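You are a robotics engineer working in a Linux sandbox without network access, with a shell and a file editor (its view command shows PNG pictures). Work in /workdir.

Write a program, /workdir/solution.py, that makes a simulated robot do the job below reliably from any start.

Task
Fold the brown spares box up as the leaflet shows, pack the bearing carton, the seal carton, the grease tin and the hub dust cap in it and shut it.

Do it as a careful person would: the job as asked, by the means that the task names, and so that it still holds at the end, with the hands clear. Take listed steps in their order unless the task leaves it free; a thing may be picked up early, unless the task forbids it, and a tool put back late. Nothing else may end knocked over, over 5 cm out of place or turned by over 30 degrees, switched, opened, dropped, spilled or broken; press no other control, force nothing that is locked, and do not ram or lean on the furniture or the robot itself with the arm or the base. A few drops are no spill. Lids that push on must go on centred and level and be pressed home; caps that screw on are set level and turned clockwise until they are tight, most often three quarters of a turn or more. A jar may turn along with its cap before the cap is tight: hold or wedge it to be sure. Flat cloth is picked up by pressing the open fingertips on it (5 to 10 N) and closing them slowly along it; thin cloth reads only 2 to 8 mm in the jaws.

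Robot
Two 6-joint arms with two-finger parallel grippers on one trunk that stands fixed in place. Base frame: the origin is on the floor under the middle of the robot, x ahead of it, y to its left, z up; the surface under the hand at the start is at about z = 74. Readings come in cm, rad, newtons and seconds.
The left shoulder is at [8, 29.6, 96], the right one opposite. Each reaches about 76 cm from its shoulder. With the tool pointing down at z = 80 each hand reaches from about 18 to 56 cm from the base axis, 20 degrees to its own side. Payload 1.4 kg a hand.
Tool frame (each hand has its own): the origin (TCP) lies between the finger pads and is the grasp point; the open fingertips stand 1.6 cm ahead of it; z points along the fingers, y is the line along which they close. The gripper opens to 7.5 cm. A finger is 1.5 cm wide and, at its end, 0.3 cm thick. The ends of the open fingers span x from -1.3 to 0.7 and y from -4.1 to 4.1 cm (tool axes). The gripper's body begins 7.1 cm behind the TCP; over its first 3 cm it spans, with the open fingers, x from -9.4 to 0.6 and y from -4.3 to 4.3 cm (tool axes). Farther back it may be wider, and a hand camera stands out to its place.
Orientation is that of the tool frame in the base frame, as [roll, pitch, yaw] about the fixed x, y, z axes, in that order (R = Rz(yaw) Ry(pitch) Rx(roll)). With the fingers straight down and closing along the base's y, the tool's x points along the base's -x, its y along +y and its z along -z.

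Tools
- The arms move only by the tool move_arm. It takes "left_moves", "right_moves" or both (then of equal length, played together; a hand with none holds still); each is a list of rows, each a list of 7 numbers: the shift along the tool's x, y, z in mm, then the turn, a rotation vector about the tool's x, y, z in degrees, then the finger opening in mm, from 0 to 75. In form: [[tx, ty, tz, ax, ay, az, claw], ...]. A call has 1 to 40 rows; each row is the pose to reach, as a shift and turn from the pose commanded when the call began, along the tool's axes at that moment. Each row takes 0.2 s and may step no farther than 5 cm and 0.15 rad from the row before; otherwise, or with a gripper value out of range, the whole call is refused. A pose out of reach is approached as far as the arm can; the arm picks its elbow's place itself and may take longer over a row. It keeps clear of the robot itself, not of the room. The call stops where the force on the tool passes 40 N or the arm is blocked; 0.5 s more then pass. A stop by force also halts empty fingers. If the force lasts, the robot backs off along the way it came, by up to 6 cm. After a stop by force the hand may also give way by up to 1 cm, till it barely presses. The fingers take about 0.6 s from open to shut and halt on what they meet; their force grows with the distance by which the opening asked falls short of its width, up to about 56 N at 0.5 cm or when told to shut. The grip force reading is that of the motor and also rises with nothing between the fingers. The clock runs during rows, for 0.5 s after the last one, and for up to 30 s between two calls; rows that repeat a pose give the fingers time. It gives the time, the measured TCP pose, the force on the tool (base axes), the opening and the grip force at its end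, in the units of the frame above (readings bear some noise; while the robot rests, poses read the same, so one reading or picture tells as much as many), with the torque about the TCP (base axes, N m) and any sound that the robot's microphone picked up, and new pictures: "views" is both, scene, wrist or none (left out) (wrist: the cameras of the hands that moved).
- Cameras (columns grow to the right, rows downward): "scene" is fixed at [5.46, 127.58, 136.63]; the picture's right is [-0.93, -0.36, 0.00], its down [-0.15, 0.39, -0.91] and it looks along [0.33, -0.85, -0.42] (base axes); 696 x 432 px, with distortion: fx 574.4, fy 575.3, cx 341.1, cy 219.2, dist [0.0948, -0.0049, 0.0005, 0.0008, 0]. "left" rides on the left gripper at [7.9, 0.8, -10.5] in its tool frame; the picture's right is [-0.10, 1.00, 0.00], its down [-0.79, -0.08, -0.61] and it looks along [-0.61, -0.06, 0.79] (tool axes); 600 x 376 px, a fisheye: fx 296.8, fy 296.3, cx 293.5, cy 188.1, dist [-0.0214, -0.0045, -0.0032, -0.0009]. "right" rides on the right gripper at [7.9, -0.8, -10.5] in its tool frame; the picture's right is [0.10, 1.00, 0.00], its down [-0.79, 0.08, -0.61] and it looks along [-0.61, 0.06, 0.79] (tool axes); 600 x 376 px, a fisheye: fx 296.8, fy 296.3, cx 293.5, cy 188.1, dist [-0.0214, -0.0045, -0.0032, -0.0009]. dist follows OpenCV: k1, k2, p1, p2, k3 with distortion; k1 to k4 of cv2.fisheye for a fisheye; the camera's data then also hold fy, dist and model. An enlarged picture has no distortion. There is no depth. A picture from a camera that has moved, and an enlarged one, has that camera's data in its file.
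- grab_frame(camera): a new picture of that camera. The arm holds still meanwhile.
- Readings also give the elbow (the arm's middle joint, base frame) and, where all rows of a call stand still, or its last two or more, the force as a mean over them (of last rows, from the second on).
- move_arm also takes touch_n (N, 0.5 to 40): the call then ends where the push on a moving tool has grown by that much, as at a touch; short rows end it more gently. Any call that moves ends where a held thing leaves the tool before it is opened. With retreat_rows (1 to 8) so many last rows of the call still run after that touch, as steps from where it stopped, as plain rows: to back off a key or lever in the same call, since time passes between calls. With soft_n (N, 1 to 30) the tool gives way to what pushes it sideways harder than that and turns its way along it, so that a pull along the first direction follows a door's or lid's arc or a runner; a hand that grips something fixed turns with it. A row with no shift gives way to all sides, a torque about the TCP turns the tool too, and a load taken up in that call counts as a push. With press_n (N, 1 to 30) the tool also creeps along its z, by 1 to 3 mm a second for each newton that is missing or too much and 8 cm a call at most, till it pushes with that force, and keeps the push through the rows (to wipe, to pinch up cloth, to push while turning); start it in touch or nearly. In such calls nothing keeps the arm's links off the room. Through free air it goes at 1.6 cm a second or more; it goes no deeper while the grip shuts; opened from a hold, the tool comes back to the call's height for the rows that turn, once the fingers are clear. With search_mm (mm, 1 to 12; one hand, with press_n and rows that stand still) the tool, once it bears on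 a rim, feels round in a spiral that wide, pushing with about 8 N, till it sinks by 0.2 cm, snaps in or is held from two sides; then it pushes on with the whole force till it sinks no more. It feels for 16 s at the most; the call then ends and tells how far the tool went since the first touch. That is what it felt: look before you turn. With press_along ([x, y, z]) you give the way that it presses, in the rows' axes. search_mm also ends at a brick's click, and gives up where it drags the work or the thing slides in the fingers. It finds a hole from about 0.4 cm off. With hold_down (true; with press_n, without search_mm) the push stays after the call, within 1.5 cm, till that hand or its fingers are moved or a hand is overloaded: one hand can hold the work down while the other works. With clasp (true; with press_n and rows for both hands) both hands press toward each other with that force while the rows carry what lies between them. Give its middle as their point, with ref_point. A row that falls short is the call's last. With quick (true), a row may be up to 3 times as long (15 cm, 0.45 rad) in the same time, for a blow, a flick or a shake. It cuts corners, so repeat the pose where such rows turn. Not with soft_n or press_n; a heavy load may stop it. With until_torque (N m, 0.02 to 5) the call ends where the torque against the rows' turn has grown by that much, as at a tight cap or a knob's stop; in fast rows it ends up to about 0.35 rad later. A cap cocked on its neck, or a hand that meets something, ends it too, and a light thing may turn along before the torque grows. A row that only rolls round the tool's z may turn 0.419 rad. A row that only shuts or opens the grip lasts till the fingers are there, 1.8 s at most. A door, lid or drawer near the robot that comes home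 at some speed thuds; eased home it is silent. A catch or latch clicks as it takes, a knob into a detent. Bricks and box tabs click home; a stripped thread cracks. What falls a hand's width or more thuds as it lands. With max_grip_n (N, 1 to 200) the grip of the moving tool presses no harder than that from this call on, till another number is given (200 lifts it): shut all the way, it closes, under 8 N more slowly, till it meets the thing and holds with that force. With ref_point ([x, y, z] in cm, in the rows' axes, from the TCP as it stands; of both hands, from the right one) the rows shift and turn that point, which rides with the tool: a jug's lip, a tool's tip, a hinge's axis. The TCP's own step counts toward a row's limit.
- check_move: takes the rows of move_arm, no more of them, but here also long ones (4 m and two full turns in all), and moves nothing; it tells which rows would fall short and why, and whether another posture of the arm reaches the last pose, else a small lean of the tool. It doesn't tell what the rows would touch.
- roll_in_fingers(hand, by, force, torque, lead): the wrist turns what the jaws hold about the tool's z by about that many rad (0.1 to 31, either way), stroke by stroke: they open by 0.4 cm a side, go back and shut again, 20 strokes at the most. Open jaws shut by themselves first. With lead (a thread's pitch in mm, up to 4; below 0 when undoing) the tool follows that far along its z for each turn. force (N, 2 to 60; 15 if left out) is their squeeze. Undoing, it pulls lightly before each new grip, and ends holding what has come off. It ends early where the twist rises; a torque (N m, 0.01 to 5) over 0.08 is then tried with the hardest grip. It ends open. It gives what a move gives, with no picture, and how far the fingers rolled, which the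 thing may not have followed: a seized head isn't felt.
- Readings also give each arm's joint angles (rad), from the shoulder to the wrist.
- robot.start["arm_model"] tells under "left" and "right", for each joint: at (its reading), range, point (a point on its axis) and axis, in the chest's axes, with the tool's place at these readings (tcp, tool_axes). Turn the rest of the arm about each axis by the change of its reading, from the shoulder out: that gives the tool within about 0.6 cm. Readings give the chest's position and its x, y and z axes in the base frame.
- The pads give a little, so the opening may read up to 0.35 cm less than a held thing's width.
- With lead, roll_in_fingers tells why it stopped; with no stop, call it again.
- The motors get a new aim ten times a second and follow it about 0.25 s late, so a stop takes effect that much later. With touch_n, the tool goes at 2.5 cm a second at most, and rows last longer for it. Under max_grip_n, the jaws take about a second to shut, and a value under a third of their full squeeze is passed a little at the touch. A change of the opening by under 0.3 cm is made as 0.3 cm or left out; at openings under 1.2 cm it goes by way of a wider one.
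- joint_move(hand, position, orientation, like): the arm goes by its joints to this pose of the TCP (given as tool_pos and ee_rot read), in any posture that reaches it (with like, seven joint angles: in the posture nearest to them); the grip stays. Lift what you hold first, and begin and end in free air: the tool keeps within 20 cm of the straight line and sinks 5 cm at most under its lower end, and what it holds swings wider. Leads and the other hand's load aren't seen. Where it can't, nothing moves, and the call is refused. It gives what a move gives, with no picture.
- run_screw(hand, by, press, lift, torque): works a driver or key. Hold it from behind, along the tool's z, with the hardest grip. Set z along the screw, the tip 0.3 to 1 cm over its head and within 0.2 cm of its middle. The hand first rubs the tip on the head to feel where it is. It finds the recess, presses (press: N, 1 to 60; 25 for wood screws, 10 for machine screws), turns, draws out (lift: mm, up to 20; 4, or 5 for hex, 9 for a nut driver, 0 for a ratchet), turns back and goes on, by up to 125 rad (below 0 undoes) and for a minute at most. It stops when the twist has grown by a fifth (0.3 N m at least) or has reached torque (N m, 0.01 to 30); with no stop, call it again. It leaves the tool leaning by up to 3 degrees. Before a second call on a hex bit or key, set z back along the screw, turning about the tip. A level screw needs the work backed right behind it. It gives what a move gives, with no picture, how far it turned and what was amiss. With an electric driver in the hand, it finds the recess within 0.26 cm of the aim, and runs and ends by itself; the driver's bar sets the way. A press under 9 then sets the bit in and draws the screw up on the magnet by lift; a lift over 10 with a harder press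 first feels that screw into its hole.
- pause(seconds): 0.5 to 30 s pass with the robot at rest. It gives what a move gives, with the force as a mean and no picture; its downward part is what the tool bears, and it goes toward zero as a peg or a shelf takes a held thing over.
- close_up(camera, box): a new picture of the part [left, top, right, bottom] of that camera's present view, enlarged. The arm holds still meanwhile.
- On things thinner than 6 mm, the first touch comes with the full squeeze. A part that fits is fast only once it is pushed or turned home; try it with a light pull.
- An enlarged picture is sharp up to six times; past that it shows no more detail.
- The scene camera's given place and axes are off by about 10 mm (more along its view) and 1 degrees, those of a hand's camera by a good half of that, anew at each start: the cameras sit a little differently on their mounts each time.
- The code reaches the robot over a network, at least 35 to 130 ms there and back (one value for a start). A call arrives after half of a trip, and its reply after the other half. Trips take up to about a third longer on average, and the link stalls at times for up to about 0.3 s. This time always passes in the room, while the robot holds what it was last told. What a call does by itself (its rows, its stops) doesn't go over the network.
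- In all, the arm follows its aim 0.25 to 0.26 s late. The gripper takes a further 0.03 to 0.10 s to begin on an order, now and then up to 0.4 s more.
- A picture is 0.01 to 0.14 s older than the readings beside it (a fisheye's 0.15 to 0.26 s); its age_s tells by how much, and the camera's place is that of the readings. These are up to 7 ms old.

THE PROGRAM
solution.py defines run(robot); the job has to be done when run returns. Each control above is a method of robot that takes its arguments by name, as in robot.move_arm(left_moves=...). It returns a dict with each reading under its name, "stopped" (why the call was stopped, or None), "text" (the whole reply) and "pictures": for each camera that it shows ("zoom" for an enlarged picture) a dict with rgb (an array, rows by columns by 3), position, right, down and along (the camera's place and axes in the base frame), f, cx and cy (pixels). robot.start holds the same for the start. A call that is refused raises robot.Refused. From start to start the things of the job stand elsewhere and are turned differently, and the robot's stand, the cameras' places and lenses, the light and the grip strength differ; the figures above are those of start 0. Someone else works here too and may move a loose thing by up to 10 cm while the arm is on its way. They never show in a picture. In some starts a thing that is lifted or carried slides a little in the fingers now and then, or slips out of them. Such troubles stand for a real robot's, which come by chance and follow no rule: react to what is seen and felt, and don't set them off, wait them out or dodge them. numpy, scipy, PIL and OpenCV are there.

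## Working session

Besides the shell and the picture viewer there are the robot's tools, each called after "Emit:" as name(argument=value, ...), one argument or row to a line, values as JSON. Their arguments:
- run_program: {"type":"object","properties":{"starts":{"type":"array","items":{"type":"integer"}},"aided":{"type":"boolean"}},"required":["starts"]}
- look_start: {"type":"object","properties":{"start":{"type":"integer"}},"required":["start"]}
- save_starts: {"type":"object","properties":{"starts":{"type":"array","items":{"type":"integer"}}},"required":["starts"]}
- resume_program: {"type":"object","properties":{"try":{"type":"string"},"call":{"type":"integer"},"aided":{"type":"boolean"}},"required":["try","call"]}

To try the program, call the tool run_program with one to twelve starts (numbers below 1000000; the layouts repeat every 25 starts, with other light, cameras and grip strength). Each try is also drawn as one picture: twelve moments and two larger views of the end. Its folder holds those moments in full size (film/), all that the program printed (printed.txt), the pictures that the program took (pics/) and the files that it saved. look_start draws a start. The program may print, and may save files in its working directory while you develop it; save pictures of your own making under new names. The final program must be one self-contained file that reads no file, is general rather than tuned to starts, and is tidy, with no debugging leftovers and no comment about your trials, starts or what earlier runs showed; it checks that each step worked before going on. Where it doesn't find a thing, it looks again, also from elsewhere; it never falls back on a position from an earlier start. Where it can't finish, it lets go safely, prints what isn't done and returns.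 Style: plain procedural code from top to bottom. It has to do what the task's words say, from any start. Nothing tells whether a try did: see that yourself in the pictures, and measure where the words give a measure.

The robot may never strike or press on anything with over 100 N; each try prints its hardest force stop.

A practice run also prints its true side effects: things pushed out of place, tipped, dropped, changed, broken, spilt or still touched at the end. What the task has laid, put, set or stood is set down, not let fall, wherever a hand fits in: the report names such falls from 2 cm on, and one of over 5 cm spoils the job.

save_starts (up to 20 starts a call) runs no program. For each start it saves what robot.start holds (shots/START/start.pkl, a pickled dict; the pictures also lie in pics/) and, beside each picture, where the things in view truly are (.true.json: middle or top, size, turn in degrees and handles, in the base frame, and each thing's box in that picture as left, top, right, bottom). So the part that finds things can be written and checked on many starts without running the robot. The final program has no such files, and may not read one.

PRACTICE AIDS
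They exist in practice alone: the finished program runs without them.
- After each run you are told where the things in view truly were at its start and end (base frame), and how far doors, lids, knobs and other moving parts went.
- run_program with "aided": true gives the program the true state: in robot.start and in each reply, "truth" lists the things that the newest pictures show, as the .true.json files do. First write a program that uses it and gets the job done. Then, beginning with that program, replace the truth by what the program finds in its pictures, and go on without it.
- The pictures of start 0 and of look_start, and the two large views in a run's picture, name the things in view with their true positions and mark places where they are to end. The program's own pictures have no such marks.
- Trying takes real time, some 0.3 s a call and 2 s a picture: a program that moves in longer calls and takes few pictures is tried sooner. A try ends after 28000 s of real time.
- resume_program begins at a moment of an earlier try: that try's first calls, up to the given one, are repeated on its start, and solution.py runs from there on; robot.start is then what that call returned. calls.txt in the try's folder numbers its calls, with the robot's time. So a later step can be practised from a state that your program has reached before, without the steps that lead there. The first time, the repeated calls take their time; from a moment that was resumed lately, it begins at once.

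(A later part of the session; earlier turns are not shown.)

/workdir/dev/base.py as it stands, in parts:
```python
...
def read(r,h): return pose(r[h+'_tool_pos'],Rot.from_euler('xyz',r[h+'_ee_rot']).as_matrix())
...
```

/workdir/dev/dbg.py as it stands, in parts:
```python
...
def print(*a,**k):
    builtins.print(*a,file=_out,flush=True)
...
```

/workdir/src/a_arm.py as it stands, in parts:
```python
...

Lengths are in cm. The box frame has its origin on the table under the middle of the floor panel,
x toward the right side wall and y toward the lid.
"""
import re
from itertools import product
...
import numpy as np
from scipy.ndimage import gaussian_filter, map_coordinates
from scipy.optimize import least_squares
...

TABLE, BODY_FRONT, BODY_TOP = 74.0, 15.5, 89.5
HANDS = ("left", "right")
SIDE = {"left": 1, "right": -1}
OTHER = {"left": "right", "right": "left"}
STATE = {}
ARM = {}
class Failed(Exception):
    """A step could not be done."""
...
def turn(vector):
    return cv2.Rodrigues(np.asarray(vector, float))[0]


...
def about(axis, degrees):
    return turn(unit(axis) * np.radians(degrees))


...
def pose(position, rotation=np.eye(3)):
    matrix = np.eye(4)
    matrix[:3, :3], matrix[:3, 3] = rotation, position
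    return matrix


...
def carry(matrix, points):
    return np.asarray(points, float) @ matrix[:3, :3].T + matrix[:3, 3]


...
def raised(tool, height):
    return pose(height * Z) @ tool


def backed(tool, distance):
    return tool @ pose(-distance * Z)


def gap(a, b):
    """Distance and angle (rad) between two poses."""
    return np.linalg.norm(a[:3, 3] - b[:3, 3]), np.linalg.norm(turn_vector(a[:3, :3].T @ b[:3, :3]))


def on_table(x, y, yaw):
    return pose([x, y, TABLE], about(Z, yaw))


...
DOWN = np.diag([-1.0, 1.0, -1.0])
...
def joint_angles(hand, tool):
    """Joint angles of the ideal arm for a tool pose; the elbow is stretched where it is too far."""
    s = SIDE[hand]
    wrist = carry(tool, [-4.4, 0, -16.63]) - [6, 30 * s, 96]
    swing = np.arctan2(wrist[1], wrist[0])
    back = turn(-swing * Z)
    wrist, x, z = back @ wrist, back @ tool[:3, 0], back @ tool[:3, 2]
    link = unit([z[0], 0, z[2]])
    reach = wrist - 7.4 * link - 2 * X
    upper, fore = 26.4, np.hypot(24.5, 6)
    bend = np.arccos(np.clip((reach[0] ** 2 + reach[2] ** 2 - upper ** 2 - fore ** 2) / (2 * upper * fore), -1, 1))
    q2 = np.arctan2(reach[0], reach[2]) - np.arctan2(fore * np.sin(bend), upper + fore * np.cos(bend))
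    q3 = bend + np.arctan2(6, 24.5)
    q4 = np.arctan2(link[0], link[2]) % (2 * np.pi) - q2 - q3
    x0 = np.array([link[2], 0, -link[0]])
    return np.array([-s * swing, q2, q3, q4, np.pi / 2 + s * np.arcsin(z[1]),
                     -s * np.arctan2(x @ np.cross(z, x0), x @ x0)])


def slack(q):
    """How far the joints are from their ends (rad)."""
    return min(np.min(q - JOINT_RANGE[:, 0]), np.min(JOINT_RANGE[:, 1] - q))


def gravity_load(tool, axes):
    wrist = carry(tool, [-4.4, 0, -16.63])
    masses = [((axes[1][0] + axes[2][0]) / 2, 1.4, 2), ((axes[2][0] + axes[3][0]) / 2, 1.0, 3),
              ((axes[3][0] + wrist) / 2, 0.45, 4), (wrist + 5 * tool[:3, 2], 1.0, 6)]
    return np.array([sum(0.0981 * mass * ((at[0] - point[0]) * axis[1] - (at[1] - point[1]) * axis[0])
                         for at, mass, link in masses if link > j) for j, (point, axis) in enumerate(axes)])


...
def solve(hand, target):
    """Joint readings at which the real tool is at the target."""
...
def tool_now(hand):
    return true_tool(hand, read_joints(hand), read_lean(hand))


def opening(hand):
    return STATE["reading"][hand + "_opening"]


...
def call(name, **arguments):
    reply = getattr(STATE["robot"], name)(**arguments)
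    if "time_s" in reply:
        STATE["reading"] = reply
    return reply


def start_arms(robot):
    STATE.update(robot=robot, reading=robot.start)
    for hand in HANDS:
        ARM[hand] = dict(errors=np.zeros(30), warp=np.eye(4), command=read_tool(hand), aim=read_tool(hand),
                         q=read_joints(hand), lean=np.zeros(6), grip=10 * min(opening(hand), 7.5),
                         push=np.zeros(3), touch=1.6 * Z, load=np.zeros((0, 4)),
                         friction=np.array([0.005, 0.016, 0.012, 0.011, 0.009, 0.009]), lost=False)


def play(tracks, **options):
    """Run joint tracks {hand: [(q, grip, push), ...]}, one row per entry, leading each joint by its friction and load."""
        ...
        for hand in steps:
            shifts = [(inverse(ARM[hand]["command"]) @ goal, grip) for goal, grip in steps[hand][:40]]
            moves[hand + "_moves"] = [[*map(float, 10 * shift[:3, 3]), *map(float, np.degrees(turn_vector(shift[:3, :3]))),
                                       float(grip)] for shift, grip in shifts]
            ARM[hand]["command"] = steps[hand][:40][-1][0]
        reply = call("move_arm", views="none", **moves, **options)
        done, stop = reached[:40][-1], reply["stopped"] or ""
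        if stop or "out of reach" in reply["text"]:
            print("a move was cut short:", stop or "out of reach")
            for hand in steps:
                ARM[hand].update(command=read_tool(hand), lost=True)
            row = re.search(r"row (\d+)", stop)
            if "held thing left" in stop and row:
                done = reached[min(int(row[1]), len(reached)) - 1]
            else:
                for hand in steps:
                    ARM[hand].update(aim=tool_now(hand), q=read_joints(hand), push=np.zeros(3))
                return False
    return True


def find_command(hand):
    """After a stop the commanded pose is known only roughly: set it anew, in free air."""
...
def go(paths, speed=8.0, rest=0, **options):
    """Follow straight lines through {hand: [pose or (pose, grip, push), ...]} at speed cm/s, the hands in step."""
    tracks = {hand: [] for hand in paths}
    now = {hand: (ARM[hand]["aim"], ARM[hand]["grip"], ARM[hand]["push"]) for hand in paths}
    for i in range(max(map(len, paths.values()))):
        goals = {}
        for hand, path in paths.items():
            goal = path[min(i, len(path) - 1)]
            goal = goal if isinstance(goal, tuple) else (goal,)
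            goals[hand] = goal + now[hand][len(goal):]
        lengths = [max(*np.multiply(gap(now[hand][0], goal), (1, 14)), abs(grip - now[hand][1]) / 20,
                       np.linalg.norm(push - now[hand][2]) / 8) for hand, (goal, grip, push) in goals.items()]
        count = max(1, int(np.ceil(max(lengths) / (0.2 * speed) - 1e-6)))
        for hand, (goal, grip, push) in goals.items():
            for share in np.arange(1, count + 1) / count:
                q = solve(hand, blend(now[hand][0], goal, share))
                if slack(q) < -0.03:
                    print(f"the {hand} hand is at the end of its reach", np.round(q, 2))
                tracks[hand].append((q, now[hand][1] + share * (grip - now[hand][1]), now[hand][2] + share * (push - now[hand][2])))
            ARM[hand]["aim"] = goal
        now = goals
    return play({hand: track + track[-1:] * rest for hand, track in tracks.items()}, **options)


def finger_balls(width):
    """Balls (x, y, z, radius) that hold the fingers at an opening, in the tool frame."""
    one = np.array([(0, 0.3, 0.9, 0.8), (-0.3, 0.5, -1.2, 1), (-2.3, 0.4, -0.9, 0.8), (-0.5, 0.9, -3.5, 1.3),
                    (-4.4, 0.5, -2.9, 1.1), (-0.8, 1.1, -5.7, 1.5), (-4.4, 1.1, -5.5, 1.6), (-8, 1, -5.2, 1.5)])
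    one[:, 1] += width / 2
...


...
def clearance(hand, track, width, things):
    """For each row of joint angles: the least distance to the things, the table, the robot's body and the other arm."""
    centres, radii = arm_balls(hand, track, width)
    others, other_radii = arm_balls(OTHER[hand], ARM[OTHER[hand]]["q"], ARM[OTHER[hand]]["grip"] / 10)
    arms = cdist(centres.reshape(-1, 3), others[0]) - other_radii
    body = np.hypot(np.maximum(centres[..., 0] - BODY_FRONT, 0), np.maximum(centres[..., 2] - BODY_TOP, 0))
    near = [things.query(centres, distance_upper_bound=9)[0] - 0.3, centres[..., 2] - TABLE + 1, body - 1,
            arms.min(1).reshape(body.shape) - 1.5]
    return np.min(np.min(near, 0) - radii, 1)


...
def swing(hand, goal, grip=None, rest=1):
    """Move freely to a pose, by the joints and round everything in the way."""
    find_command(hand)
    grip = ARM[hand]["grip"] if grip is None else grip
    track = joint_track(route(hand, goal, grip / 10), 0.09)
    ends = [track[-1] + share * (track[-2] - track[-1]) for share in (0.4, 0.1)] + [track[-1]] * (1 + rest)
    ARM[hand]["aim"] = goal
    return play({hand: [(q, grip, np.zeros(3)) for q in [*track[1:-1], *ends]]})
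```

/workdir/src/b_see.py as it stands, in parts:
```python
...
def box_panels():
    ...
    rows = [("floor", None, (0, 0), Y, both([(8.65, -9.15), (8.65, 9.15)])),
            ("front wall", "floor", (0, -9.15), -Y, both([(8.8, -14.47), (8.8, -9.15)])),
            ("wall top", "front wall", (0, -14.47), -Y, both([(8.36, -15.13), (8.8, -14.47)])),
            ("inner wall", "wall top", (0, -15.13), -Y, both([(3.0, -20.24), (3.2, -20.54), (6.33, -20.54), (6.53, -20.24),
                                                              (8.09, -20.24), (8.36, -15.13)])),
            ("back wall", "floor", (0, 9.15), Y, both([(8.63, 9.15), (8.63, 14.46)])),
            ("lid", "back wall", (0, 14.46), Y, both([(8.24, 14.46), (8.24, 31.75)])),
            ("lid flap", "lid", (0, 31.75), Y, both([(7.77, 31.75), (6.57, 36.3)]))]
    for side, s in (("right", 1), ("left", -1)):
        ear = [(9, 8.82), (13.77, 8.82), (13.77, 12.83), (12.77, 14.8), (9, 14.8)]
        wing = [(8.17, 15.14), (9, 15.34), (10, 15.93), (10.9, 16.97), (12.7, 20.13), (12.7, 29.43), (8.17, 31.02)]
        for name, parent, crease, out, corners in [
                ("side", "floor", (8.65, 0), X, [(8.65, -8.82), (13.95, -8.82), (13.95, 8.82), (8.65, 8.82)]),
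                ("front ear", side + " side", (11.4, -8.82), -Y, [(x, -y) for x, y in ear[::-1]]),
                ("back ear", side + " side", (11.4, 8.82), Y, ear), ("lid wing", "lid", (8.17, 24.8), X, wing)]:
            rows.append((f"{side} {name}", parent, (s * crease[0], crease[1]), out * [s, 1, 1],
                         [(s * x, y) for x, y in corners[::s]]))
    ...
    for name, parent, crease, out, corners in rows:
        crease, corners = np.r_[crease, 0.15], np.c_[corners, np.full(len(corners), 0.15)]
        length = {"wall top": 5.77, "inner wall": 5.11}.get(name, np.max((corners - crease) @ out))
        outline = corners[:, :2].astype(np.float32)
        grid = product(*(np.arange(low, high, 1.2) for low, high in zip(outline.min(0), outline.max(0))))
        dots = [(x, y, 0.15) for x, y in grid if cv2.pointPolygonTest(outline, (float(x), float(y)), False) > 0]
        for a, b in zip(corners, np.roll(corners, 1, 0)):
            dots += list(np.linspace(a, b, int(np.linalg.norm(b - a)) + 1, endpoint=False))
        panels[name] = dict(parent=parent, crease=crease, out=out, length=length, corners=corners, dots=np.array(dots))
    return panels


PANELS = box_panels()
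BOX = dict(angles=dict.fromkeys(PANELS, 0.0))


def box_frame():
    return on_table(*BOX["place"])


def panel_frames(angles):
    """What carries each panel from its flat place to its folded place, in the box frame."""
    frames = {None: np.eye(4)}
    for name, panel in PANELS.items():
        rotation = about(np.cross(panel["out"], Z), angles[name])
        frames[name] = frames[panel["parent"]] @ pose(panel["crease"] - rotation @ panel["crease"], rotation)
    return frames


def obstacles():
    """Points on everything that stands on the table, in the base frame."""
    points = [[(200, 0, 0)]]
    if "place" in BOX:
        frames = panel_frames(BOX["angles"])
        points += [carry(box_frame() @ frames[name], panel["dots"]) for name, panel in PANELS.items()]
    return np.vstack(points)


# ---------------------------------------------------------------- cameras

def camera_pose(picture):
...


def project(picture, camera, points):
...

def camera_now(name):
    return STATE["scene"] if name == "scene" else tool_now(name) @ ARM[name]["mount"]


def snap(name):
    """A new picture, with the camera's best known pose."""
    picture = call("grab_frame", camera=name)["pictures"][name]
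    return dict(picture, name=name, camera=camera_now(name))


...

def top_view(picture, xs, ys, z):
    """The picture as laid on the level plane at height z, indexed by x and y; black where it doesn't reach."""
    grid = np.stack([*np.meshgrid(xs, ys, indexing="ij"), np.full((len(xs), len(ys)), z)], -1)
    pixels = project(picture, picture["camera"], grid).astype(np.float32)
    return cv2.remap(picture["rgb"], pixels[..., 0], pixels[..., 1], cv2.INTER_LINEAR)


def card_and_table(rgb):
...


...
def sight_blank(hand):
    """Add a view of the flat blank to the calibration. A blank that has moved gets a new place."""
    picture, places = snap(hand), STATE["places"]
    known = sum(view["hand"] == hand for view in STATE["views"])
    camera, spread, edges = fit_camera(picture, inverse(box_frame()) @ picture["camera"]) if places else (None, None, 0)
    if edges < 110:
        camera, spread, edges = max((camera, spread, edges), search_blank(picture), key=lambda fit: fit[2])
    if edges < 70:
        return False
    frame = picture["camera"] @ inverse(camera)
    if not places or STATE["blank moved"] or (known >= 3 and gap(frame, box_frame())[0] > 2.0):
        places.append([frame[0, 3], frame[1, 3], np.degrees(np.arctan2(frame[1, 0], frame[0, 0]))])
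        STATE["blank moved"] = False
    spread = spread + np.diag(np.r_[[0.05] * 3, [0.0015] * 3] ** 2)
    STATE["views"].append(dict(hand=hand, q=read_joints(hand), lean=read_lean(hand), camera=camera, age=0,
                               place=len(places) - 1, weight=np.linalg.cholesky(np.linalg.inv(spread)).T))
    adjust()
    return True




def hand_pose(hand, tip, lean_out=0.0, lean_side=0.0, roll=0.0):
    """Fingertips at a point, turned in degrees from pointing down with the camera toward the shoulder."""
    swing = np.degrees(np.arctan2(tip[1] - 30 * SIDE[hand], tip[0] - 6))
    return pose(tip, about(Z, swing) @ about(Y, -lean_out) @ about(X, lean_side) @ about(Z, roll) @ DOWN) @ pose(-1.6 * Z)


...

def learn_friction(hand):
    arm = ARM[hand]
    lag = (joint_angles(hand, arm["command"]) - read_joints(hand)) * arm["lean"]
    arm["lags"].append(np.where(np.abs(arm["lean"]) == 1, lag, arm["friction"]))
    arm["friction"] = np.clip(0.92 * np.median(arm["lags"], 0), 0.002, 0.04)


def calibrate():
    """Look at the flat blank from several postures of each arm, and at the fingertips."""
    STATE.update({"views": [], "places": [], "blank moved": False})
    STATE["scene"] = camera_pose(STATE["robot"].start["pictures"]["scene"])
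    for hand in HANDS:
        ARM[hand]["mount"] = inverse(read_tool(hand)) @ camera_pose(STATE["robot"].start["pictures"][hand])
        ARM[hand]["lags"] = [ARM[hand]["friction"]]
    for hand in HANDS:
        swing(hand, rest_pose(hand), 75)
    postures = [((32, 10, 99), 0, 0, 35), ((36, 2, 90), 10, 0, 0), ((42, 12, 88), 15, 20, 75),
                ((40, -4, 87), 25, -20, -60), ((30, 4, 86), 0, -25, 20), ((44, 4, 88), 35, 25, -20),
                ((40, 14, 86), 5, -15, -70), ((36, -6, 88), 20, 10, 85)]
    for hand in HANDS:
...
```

```bash
cd /workdir; for r in 046 047; do cut -c1-215 runs/${r}*/out.txt | sed -E 's/ rot\([^)]*\)//g; s/ (R|L|RBe|LBe|LFe|RFe)=[789][0-9]//g; s/ r tip.*//' ; done
```

```text
[241] 220: box 39.0,4.7,166 top=20 inn=119 F=90 | l tip(4.39 -8.35 3.67) F(-0 -0 -10) o2.33 g18
[243] p5: box 39.0,4.7,166 inn=126 top=26 F=90 | l tip(4.39 -8.13 2.67) F(0 1 -8) o2.28 g9
[245] pinch: box 39.0,4.7,166 inn=122 F=90 top=57 | l tip(4.39 -8.85 2.37) F(0 -0 -8) o0.82 g48
MARK b call 245 t 480.3
[247] l12: box 39.0,4.7,166 inn=120 F=90 top=60 | l tip(4.44 -8.85 2.34) F(0 0 -6) o0.88 g13
[249] 8: box 39.0,4.7,166 inn=119 F=90 top=60 | l tip(-5.96 -9.01 6.70) F(-1 1 -12) o0.88 g13
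[251] 16: box 39.0,4.7,166 inn=119 F=90 top=60 | l tip(-5.80 -8.90 5.94) F(-1 0 -19) o0.88 g14
[253] 22: box 39.0,4.7,166 inn=119 F=90 top=61 | l tip(-5.62 -8.97 5.77) F(-1 0 -24) o0.88 g14
[255] 26: box 39.0,4.7,166 inn=118 F=90 top=62 | l tip(-5.58 -8.99 5.70) F(-0 0 -27) o0.88 g14
MARK c call 256 t 488.2
[258] unload: box 39.0,4.7,166 inn=118 F=90 top=62 | l tip(-5.84 -9.05 6.05) F(-2 0 -4) o0.88 g15
[260] open20: box 39.0,4.7,166 inn=112 F=90 top=54 | l tip(-5.65 -8.49 6.19) F(-2 -1 0) o2.01 g1
[248] ajar: box 39.0,4.7,166 F=90 inn=107 top=70 | l tip(-6.03 -8.74 5.60) F(0 0 -25) o1.16 g2
[250] 8.8: box 39.0,4.7,166 F=90 inn=109 top=70 | l tip(-5.99 -8.72 5.61) F(0 0 -24) o1.04 g15
[252] 13: box 39.0,4.7,166 F=90 inn=109 top=70 | l tip(-6.02 -8.85 5.63) F(0 0 -25) o1.33 g0
[254] 8.8: box 39.0,4.7,166 F=90 inn=109 top=70 | l tip(-6.01 -8.69 5.61) F(0 -0 -25) o1.04 g10
[256] 13: box 39.0,4.7,166 F=90 inn=109 top=70 | l tip(-5.97 -8.89 5.60) F(0 0 -24) o1.34 g0
[258] 7.5: box 39.0,4.7,166 F=90 inn=110 top=70 | l tip(-5.97 -8.70 5.59) F(0 -0 -25) o0.92 g24
  ~ 259 heard: click, click
[260] 13: box 39.0,4.7,166 F=90 inn=94 top=86 | l tip(-5.97 -8.79 5.39) F(0 -0 -24) o1.33 g0
MARK c call 261 t 497.8
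[263] unload: box 39.0,4.7,166 F=90 inn=94 top=86 | l tip(-6.22 -8.84 5.82) F(-0 -0 -1) o1.31 g0
[265] open20: box 39.0,4.7,166 inn=94 F=90 top=85 | l tip(-5.95 -8.96 6.30) F(-1 -0 2) o1.99 g0
```

```bash
cd /workdir; python3 - <<'E'
import re
s=open('src/a_arm.py').read()
s=s.replace('''Lengths are in cm. The box frame has its origin on the table under the middle of the floor panel,
x toward the right side wall and y toward the lid.
''','''Lengths are in cm. The box frame has its origin on the table under the middle of the floor panel,
y toward the lid and x toward the side wall that is nearer to the robot. It is left-handed when the
lid lies to the robot's left, so that both cases are the same with the hands swapped.
''')
s=s.replace("TABLE, BODY_FRONT, BODY_TOP = 74.0, 15.5, 89.5","TABLE, BODY_FRONT, BODY_TOP, FAR_LIMIT = 74.0, 15.5, 89.5, 70.0")
s=s.replace('''    reply = getattr(STATE["robot"], name)(**arguments)
    if "time_s" in reply:
        STATE["reading"] = reply
    return reply
''','''    try:
        reply = getattr(STATE["robot"], name)(**arguments)
    except STATE["robot"].Refused as refusal:
        raise Failed(f"{name} was refused: {refusal}")
    if "time_s" in reply:
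        STATE["reading"] = reply
    STATE["clicks"] += sum(line.count("click") for line in re.findall(r"heard:.*", reply["text"]))
    return reply
''').replace("STATE.update(robot=robot, reading=robot.start)","STATE.update(robot=robot, reading=robot.start, clicks=0)")
s=s.replace('''            print("a move was cut short:", stop or "out of reach")
''','''            print("cut short:", stop or reply["text"][:300])  # dev
''').replace('''                return False
    return True


def find_command''','''                raise Failed("a move was cut short: " + (stop or "out of reach"))


def find_command''')
s=s.replace('''                if slack(q) < -0.03:
                    print(f"the {hand} hand is at the end of its reach", np.round(q, 2))
                tracks[hand].append((q, now[hand][1] + share * (grip - now[hand][1]), now[hand][2] + share * (push - now[hand][2])))
            ARM[hand]["aim"] = goal
        now = goals
    return play({hand: track + track[-1:] * rest for hand, track in tracks.items()}, **options)
''','''                if slack(q) < -0.12:
                    raise Failed(f"the {hand} hand is at the end of its reach")
                tracks[hand].append((q, now[hand][1] + share * (grip - now[hand][1]), now[hand][2] + share * (push - now[hand][2])))
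        now = goals
    for hand in paths:
        ARM[hand]["aim"] = now[hand][0]
    play({hand: track + track[-1:] * rest for hand, track in tracks.items()}, **options)
''')
s=s.replace('''body - 1,
            arms.min(1).reshape(body.shape) - 1.5]''','''body - 1,
            FAR_LIMIT - centres[..., 0], arms.min(1).reshape(body.shape) - 1.5]''')
s=s.replace('''    return play({hand: [(q, grip, np.zeros(3)) for q in [*track[1:-1], *ends]]})
''','''    play({hand: [(q, grip, np.zeros(3)) for q in [*track[1:-1], *ends]]})


def hand_pose(hand, tip, lean_out=0.0, lean_side=0.0, roll=0.0):
    """Fingertips at a point, turned in degrees from pointing down with the camera toward the shoulder."""
    rotation = about(Z, bearing(hand, tip)) @ about(Y, -lean_out) @ about(X, lean_side) @ about(Z, roll) @ DOWN
    return backed(pose(tip, rotation), 1.6)


def rest_pose(hand):
    return hand_pose(hand, [28, 38 * SIDE[hand], 98])


def to_rest(hand):
    if gap(ARM[hand]["aim"], rest_pose(hand))[0] > 2:
        swing(hand, rest_pose(hand), rest=0)


def back_off():
    """Stop pressing, loosen the grips and lift the hands clear of the work."""
    for hand in HANDS:
        ARM[hand].update(touch=1.6 * Z, load=np.zeros((0, 4)))
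        tool = tool_now(hand)
        if tool[2, 3] < TABLE + 22:
            grip = min(10 * opening(hand) + 15, 75)
            for path in ([(tool, grip, 0 * Z), tool, backed(tool, 4)], [raised(backed(tool, 4), 5)]):
                try:
                    go({hand: path}, speed=6)
                except Failed as failure:
                    print(failure)
''')
s=s.replace('''def gravity_load(''','''def bearing(hand, point):
    return np.degrees(np.arctan2(point[1] - 30 * SIDE[hand], point[0] - 6))


def span(hand, point):
    return np.hypot(point[0] - 6, point[1] - 30 * SIDE[hand])


def gravity_load(''')
s=s.replace('''        swing = np''','''        XXX''')
s=s.replace('''    swing = np.arctan2(wrist[1], wrist[0])
    back = turn(-swing * Z)''','''    heading = np.arctan2(wrist[1], wrist[0])
    back = turn(-heading * Z)''').replace("[-s * swing, q2","[-s * heading, q2")
open('src/a_arm.py','w').write(s)

s=open('src/b_see.py').read()
s=s.replace('''(("right", 1), ("left", -1))''','''(("near", 1), ("far", -1))''')
s=s.replace('''        panels[name] = dict(parent=parent, crease=crease, out=out, length=length, corners=corners, dots=np.array(dots))''','''        panels[name] = dict(parent=parent, crease=crease, out=out, axis=np.cross(out, Z), length=length, corners=corners,
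                            dots=np.array(dots), slab=np.vstack([corners - 0.15 * Z, corners + 0.15 * Z]))''')
s=s.replace('''BOX = dict(angles=dict.fromkeys(PANELS, 0.0))


def box_frame():
    return on_table(*BOX["place"])
''','''BOX = {}
PARTS = {"bearing carton": dict(width=5.4, height=2.0, square=True), "seal carton": dict(width=5.6, height=1.8, square=True),
         "grease tin": dict(width=5.0, height=2.1, square=False), "hub dust cap": dict(width=5.0, height=2.2, square=False)}


def box_frame(place=None):
    return on_table(*(BOX["place"] if place is None else place)) @ np.diag([BOX["mirror"], 1, 1, 1])


def from_box(way):
    return box_frame()[:3, :3] @ way
''')
s=s.replace('''rotation = about(np.cross(panel["out"], Z), angles[name])''','''rotation = turn(panel["axis"] * np.radians(angles[name]))''')
i=s.index('def obstacles'); j=s.index('# ---------------------------------------------------------------- cameras')
s=s[:i]+'''def part_corners(name, place):
    part = PARTS[name]
    turns = np.radians(np.arange(45, 360, 90) if part["square"] else np.arange(0, 360, 15))
    rim = part["width"] / (2 ** 0.5 if part["square"] else 2) * np.c_[np.cos(turns), np.sin(turns), 0 * turns]
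    return carry(on_table(*place), np.vstack([rim, rim + part["height"] * Z]))


def obstacles():
    """Points on everything that stands on the table, in the base frame."""
    points = [[(200, 0, 0)]]
    if "place" in BOX:
        frames = panel_frames(BOX["angles"])
        points += [carry(box_frame() @ frames[name], panel["dots"]) for name, panel in PANELS.items()]
    for name, part in PARTS.items():
        if "place" in part and name != STATE.get("taking"):
            top = np.split(part_corners(name, part["place"]), 2)[1]
            points += [np.linspace(top, np.roll(top, shift, 0), 6).reshape(-1, 3) for shift in (1, len(top) // 2)]
    return np.vstack(points)


'''+s[j:]
s=s.replace('''def camera_now(name):
    return STATE["scene"] if name == "scene" else tool_now(name) @ ARM[name]["mount"]
''','''def camera_now(hand):
    if hand == "scene": return STATE["scene"]  # dev
    return tool_now(hand) @ ARM[hand]["mount"]
''')
i=s.index('def snap(name)'); j=s.index('def top_view')
s=s[:i]+'''def snap(hand):
    """A new picture from a hand's camera, with the camera's best known pose."""
    return dict(call("grab_frame", camera=hand)["pictures"][hand], camera=camera_now(hand))


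def enlarge(hand, points):
    """An enlarged picture of the part of a camera's view that holds the points."""
    whole = STATE["robot"].start["pictures"][hand]
    height, width = whole["rgb"].shape[:2]
    pixels = project(whole, camera_now(hand), points)
    low = np.clip(pixels.min(0), 0, [width - 40, height - 40])
    high = np.clip(pixels.max(0), low + 40, [width, height])
    picture = call("close_up", camera=hand, box=[*map(int, low), *map(int, high)])["pictures"]["zoom"]
    return dict(picture, camera=camera_now(hand))


'''+s[j:]
i=s.index('\n\ndef hand_pose'); j=s.index('def learn_friction')
s=s[:i]+s[j:]
s=s.replace('''    STATE.update({"views": [], "places": [], "blank moved": False})
    STATE["scene"] = camera_pose(STATE["robot"].start["pictures"]["scene"])
''','''    STATE.update(views=[], places=[])
    STATE["scene"] = camera_pose(STATE["robot"].start["pictures"]["scene"])  # dev
    BOX.update(angles=dict.fromkeys(PANELS, 0.0), mirror=1)
''').replace(''' or STATE["blank moved"] or ''',' or ').replace('''        STATE["blank moved"] = False
''','')
s=s.rstrip()+'''
    BOX["mirror"] = 1 if np.cos(np.radians(BOX["place"][2])) < 0 else -1
    BOX["hands"] = HANDS[::BOX["mirror"]]
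'''
open('src/b_see.py','w').write(s)
E
git init -q . 2>/dev/null; mv src/c_act.py src/d_fold.py
cat > src/c_find.py <<'E'


# ---------------------------------------------------------------- following the box while it is folded

PLAIN = dict(f=300.0, cx=400.0, cy=230.0)


def plain_view(hand):
    """A new picture with straight lines kept straight, and which of its pixels show the room rather than the fingers."""
    picture, arm = snap(hand), ARM[hand]
    if "unwarp" not in arm:
        rays = np.stack([*np.meshgrid(np.arange(800) - PLAIN["cx"], np.arange(460) - PLAIN["cy"]), np.full((460, 800), PLAIN["f"])], -1)
        arm["unwarp"] = project(picture, np.eye(4), rays).astype(np.float32)
    free = cv2.remap(np.ones(picture["rgb"].shape[:2], np.uint8), arm["unwarp"], None, cv2.INTER_NEAREST)
    for finger in np.split(finger_balls(opening(hand)), 2):
        points = [ball[:3] + ball[3] * way for ball in finger for way in (X, Y, Z, -X, -Y, -Z)]
        cv2.fillConvexPoly(free, cv2.convexHull(project(PLAIN, arm["mount"], points).astype(np.int32)), 0)
    return dict(PLAIN, rgb=cv2.remap(picture["rgb"], arm["unwarp"], None, cv2.INTER_LINEAR), free=cv2.erode(free, np.ones((5, 5))),
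                camera=picture["camera"])


def ramp(value, low, high):
    return np.clip((value - low) / (high - low), 0, 1)


def box_view(hand):
    """A plain view with +1 where it shows card and -1 where it shows the table."""
    view = plain_view(hand)
    r, g, b = np.moveaxis(cv2.blur(view["rgb"].astype(np.float32), (3, 3)), -1, 0)
    warmth = (r - b) / (r + b + 20)
    view["signs"] = (ramp(warmth, 0.05, 0.13) * (r < 1.9 * g) - ramp(-warmth, 0.02, 0.08)) * view["free"]
    return view


def cover(signs, outlines):
    """The sum of the signs under convex outlines (pixels), and the number of pixels there."""
    mask = np.zeros(signs.shape, np.uint8)
    for outline in outlines:
        cv2.fillConvexPoly(mask, cv2.convexHull((16 * np.clip(outline, -3000, 3000)).astype(np.int32)), 1, shift=4)
    area = cv2.countNonZero(mask)
    return cv2.mean(signs, mask)[0] * area, area


def box_cover(views, place, angles, key="signs"):
    frames, frame = panel_frames(angles), box_frame(place)
    slabs = [carry(frame @ frames[name], panel["slab"]) for name, panel in PANELS.items()]
    cuts = np.cumsum([len(slab) for slab in slabs])[:-1]
    return sum(cover(view[key], np.split(project(view, view["camera"], np.vstack(slabs)), cuts))[0] for view in views)


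def climb(score, best, steps, rounds):
    """Raise a score by trying steps along each number, halving the steps in each round."""
    best, steps = np.array(best, float), np.diag(steps)
    value = score(best)
    for _ in range(rounds):
        before = None
        while before is None or np.any(before != best):
            before = best
            for step in [*steps, *-steps, None]:
                trial = 2 * best - before if step is None else best + step
                new = score(trial)
                if new > value:
                    best, value = trial, new
        steps = steps / 2
    return best, value


def fit_box(views, names=()):
    """The box's place and the angles of the named panels that match its outline in the views best."""
    frame, known = on_table(*BOX["place"]), np.array([BOX["angles"][name] for name in names])

    def state(values):
        middle = carry(frame, [values[0], values[1] + 6, 0])
        yaw = BOX["place"][2] + values[2]
        return np.r_[(middle - about(Z, yaw) @ (6 * Y))[:2], yaw], {**BOX["angles"], **dict(zip(names, values[3:]))}

    def score(values):
        return box_cover(views, *state(values)) - 2 * np.abs(values[3:] - known).sum() - 15 * np.abs(values[:3]).sum()

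    values = climb(lambda place: score(np.r_[place, known]), np.zeros(3), (3, 3, 8), 4)[0]
    values = np.r_[values, known]
    for i in [*range(3, len(values))] * 2:
        values = max([values] + [np.r_[values[:i], angle, values[i + 1:]] for angle in range(-18, 110, 6)], key=score)
    return state(climb(score, values, (0.4, 0.4, 1.2) + (4,) * len(names), 4)[0])


def viewpoint(hand, target, height):
    """A free pose from which a hand's camera sees a point at a slant, above its fingers."""
    things = cKDTree(obstacles())
    for distance, turned in product((26, 20, 14, 8, 2), (0, -25, 25)):
        heading = about(Z, bearing(hand, target) + turned * SIDE[hand])
        rotation = heading @ about(Y, 20 - np.degrees(np.arctan2(distance, height))) @ DOWN
        tool = pose(target + height * Z - distance * heading @ X, rotation) @ pose(-ARM[hand]["mount"][:3, 3])
        q = solve(hand, tool)
        if slack(q) > 0.1 and clearance(hand, q, 7.5, things)[0] > 2:
            return tool
    return rest_pose(hand)


def look(*names):
    """Look at the box with both hands' cameras; update its place and the angles of the named panels."""
    for height in (30, 38, 24):
        views = []
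        for hand in sorted(HANDS, key=lambda hand: ARM[hand]["aim"][2, 3]):
            swing(hand, viewpoint(hand, carry(box_frame(), (0, 6, 3)), height), rest=2)
            views.append(box_view(hand))
        place, angles = fit_box(views, names)
        seen = box_cover([dict(view, free=view["free"].astype(np.float32)) for view in views], place, angles, "free")
        share = box_cover(views, place, angles) / max(seen, 1)
        judge(views, names, place, angles, share)  # dev
        if seen > 20000 and share > 0.7:
            BOX.update(place=place, angles=angles)
            return
    raise Failed("the box was not found")


def check_box(hand):
    """Make sure by one picture that the box still lies where it was seen."""
    view = box_view(hand)
    place, angles = fit_box([view])
    gain = box_cover([view], place, angles) - box_cover([view], BOX["place"], angles)
    print(f"    check {hand} {np.round(place - BOX['place'], 1)} gain {gain:.0f}")  # dev
    if gain > 3000 and np.linalg.norm((place - BOX["place"]) * (1, 1, 0.3)) > 1.2:
        raise Failed("the box has moved")


# ---------------------------------------------------------------- finding the parts

def part_maps(view, xs, ys):
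    """On a level grid: where the view reaches, what is neither table nor card, and how much it looks like each part."""
    rgb = cv2.GaussianBlur(top_view(view, xs, ys, TABLE + 1.5).astype(np.float32), (0, 0), 0.7)
    free = top_view(dict(view, rgb=view["free"].astype(np.float32)), xs, ys, TABLE + 1.5) > 0.99
    r, g, b = np.moveaxis(rgb, -1, 0)
    light = r + g + b + 30
    tone = np.stack([(r - b) / light, (2 * g - r - b) / light, 0.12 * np.log(light)], -1)
    card, table = card_and_table(rgb)
    table &= free
    usual = np.median(tone[table], 0) if table.any() else np.zeros(3)
    coarse = (int(np.ptp(ys) / 1.5), int(np.ptp(xs) / 1.5))
    ground = median_filter(cv2.resize(np.where(table[..., None], tone, usual), coarse, interpolation=cv2.INTER_AREA), (11, 11, 1))
    warm, green, bright = np.moveaxis(tone - cv2.resize(ground, (len(ys), len(xs))), -1, 0)
    thing = ramp(np.sqrt(warm ** 2 + green ** 2 + np.maximum(bright, 0) ** 2), 0.025, 0.05)
    thing *= 1 - cv2.dilate(cv2.morphologyEx(card.astype(np.uint8), cv2.MORPH_OPEN, np.ones((5, 5))), np.ones((3, 3)))
    colours = dict(zip(PARTS, [ramp(-tone[..., 1], 0.08, 0.16) * (r > b), ramp(-warm, 0.04, 0.1), ramp(green, 0.08, 0.2)]))
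    colours["hub dust cap"] = 0.3 * ramp(bright, 0.02, 0.06) - sum(colours.values())
    return free.astype(np.float32), thing * free, {name: colour * free for name, colour in colours.items()}


def blob_scores(maps, step):
    """For each part, how much each place looks like it: a patch of its size and colour with bare ground round it."""
    radius = np.hypot(*np.meshgrid(*[np.arange(-int(7 / step), int(7 / step) + 1) * step] * 2))

    def mean(layers, where):
        kernel = (where / where.sum()).astype(np.float32)
        weight, total = (cv2.filter2D(sum(layer).astype(np.float32), -1, kernel, borderType=cv2.BORDER_CONSTANT)
                         for layer in ([free for free, _, _ in maps], layers))
        return total / np.maximum(weight, 0.8)

    things = [thing for _, thing, _ in maps]
    patch = mean(things, radius < 2.4) - mean(things, (radius > 4.8) & (radius < 6.5))
    return {name: patch + np.minimum(2 * mean([colours[name] for _, _, colours in maps], radius < 3.2), 0.5) for name in PARTS}


def survey():
    """Look over the table from several places and note where the parts that are not yet packed lie."""
    xs, ys, maps = np.arange(14, 90, 0.4), np.arange(-76, 76, 0.4), []
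    for hand in HANDS:
        to_rest(OTHER[hand])
        for (x, y), lean, roll in (((36, 16), 22, 0), ((26, 24), -8, -20), ((30, 44), 0, 20), ((40, 40), 25, 0)):
            swing(hand, hand_pose(hand, [x, y * SIDE[hand], 101], lean, 0, roll * SIDE[hand]), 75, rest=2)
            maps.append(part_maps(plain_view(hand), xs, ys))
    to_rest(HANDS[-1])
    scores, grid = blob_scores(maps, 0.4), np.stack(np.meshgrid(xs, ys, indexing="ij"), -1)
    busy = sum(thing for _, thing, _ in maps) / np.maximum(sum(free for free, _, _ in maps), 1)
    STATE["busy"] = cKDTree(np.vstack([grid[busy > 0.6], (200, 0)]))
    for name, score in scores.items():
        if not PARTS[name].get("packed"):
            best = np.unravel_index(score.argmax(), score.shape)
            print(f"  survey {name} {grid[best].round(1)} {score[best]:.2f} next {score[np.linalg.norm(grid - grid[best], axis=-1) > 5].max():.2f}")  # dev
            if score[best] < 0.6:
                raise Failed(f"the {name} was not found")
            PARTS[name]["place"] = np.r_[grid[best], 0]
        for other in scores.values():
            other[np.linalg.norm(grid - PARTS[name]["place"][:2], axis=-1) < 4.5] = 0


def sight_part(name, hand):
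    """Measure a part's place in one picture from close by; it may have been moved a little."""
    view, part, step = plain_view(hand), PARTS[name], 0.15
    xs, ys = (np.arange(-16, 16, step) + part["place"][i] for i in (0, 1))
    maps, grid = part_maps(view, xs, ys), np.stack(np.meshgrid(xs, ys, indexing="ij"), -1)
    score = blob_scores([maps], step)[name] - 0.01 * np.linalg.norm(grid - part["place"][:2], axis=-1)
    signs, eye = (2 * maps[1] - maps[0]).astype(np.float32), view["camera"][:3, 3]

    def covered(place):
        rays = part_corners(name, place) - eye
        spots = eye + rays * (TABLE + 1.5 - eye[2]) / rays[:, 2:]
        return cover(signs, [(spots[:, 1::-1] - (ys[0], xs[0])) / step])

    best = np.unravel_index(score.argmax(), score.shape)
    place, value = max((climb(lambda place: covered(place)[0], np.r_[grid[best], yaw], (0.6, 0.6, 10), 4)
                        for yaw in ((0, 30, 60) if part["square"] else (0,))), key=lambda fit: fit[1])
    judge_part(name, view, place, score[best], value / max(covered(place)[1], 1))  # dev
    if score[best] < 0.6 or value < 0.3 * covered(place)[1]:
        return False
    part["place"] = place
    return True
E
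sed -i 's/from scipy.ndimage import gaussian_filter, map_coordinates/from scipy.ndimage import gaussian_filter, map_coordinates, median_filter/' src/a_arm.py; rm -rf .git
```

```text
(no output)
```

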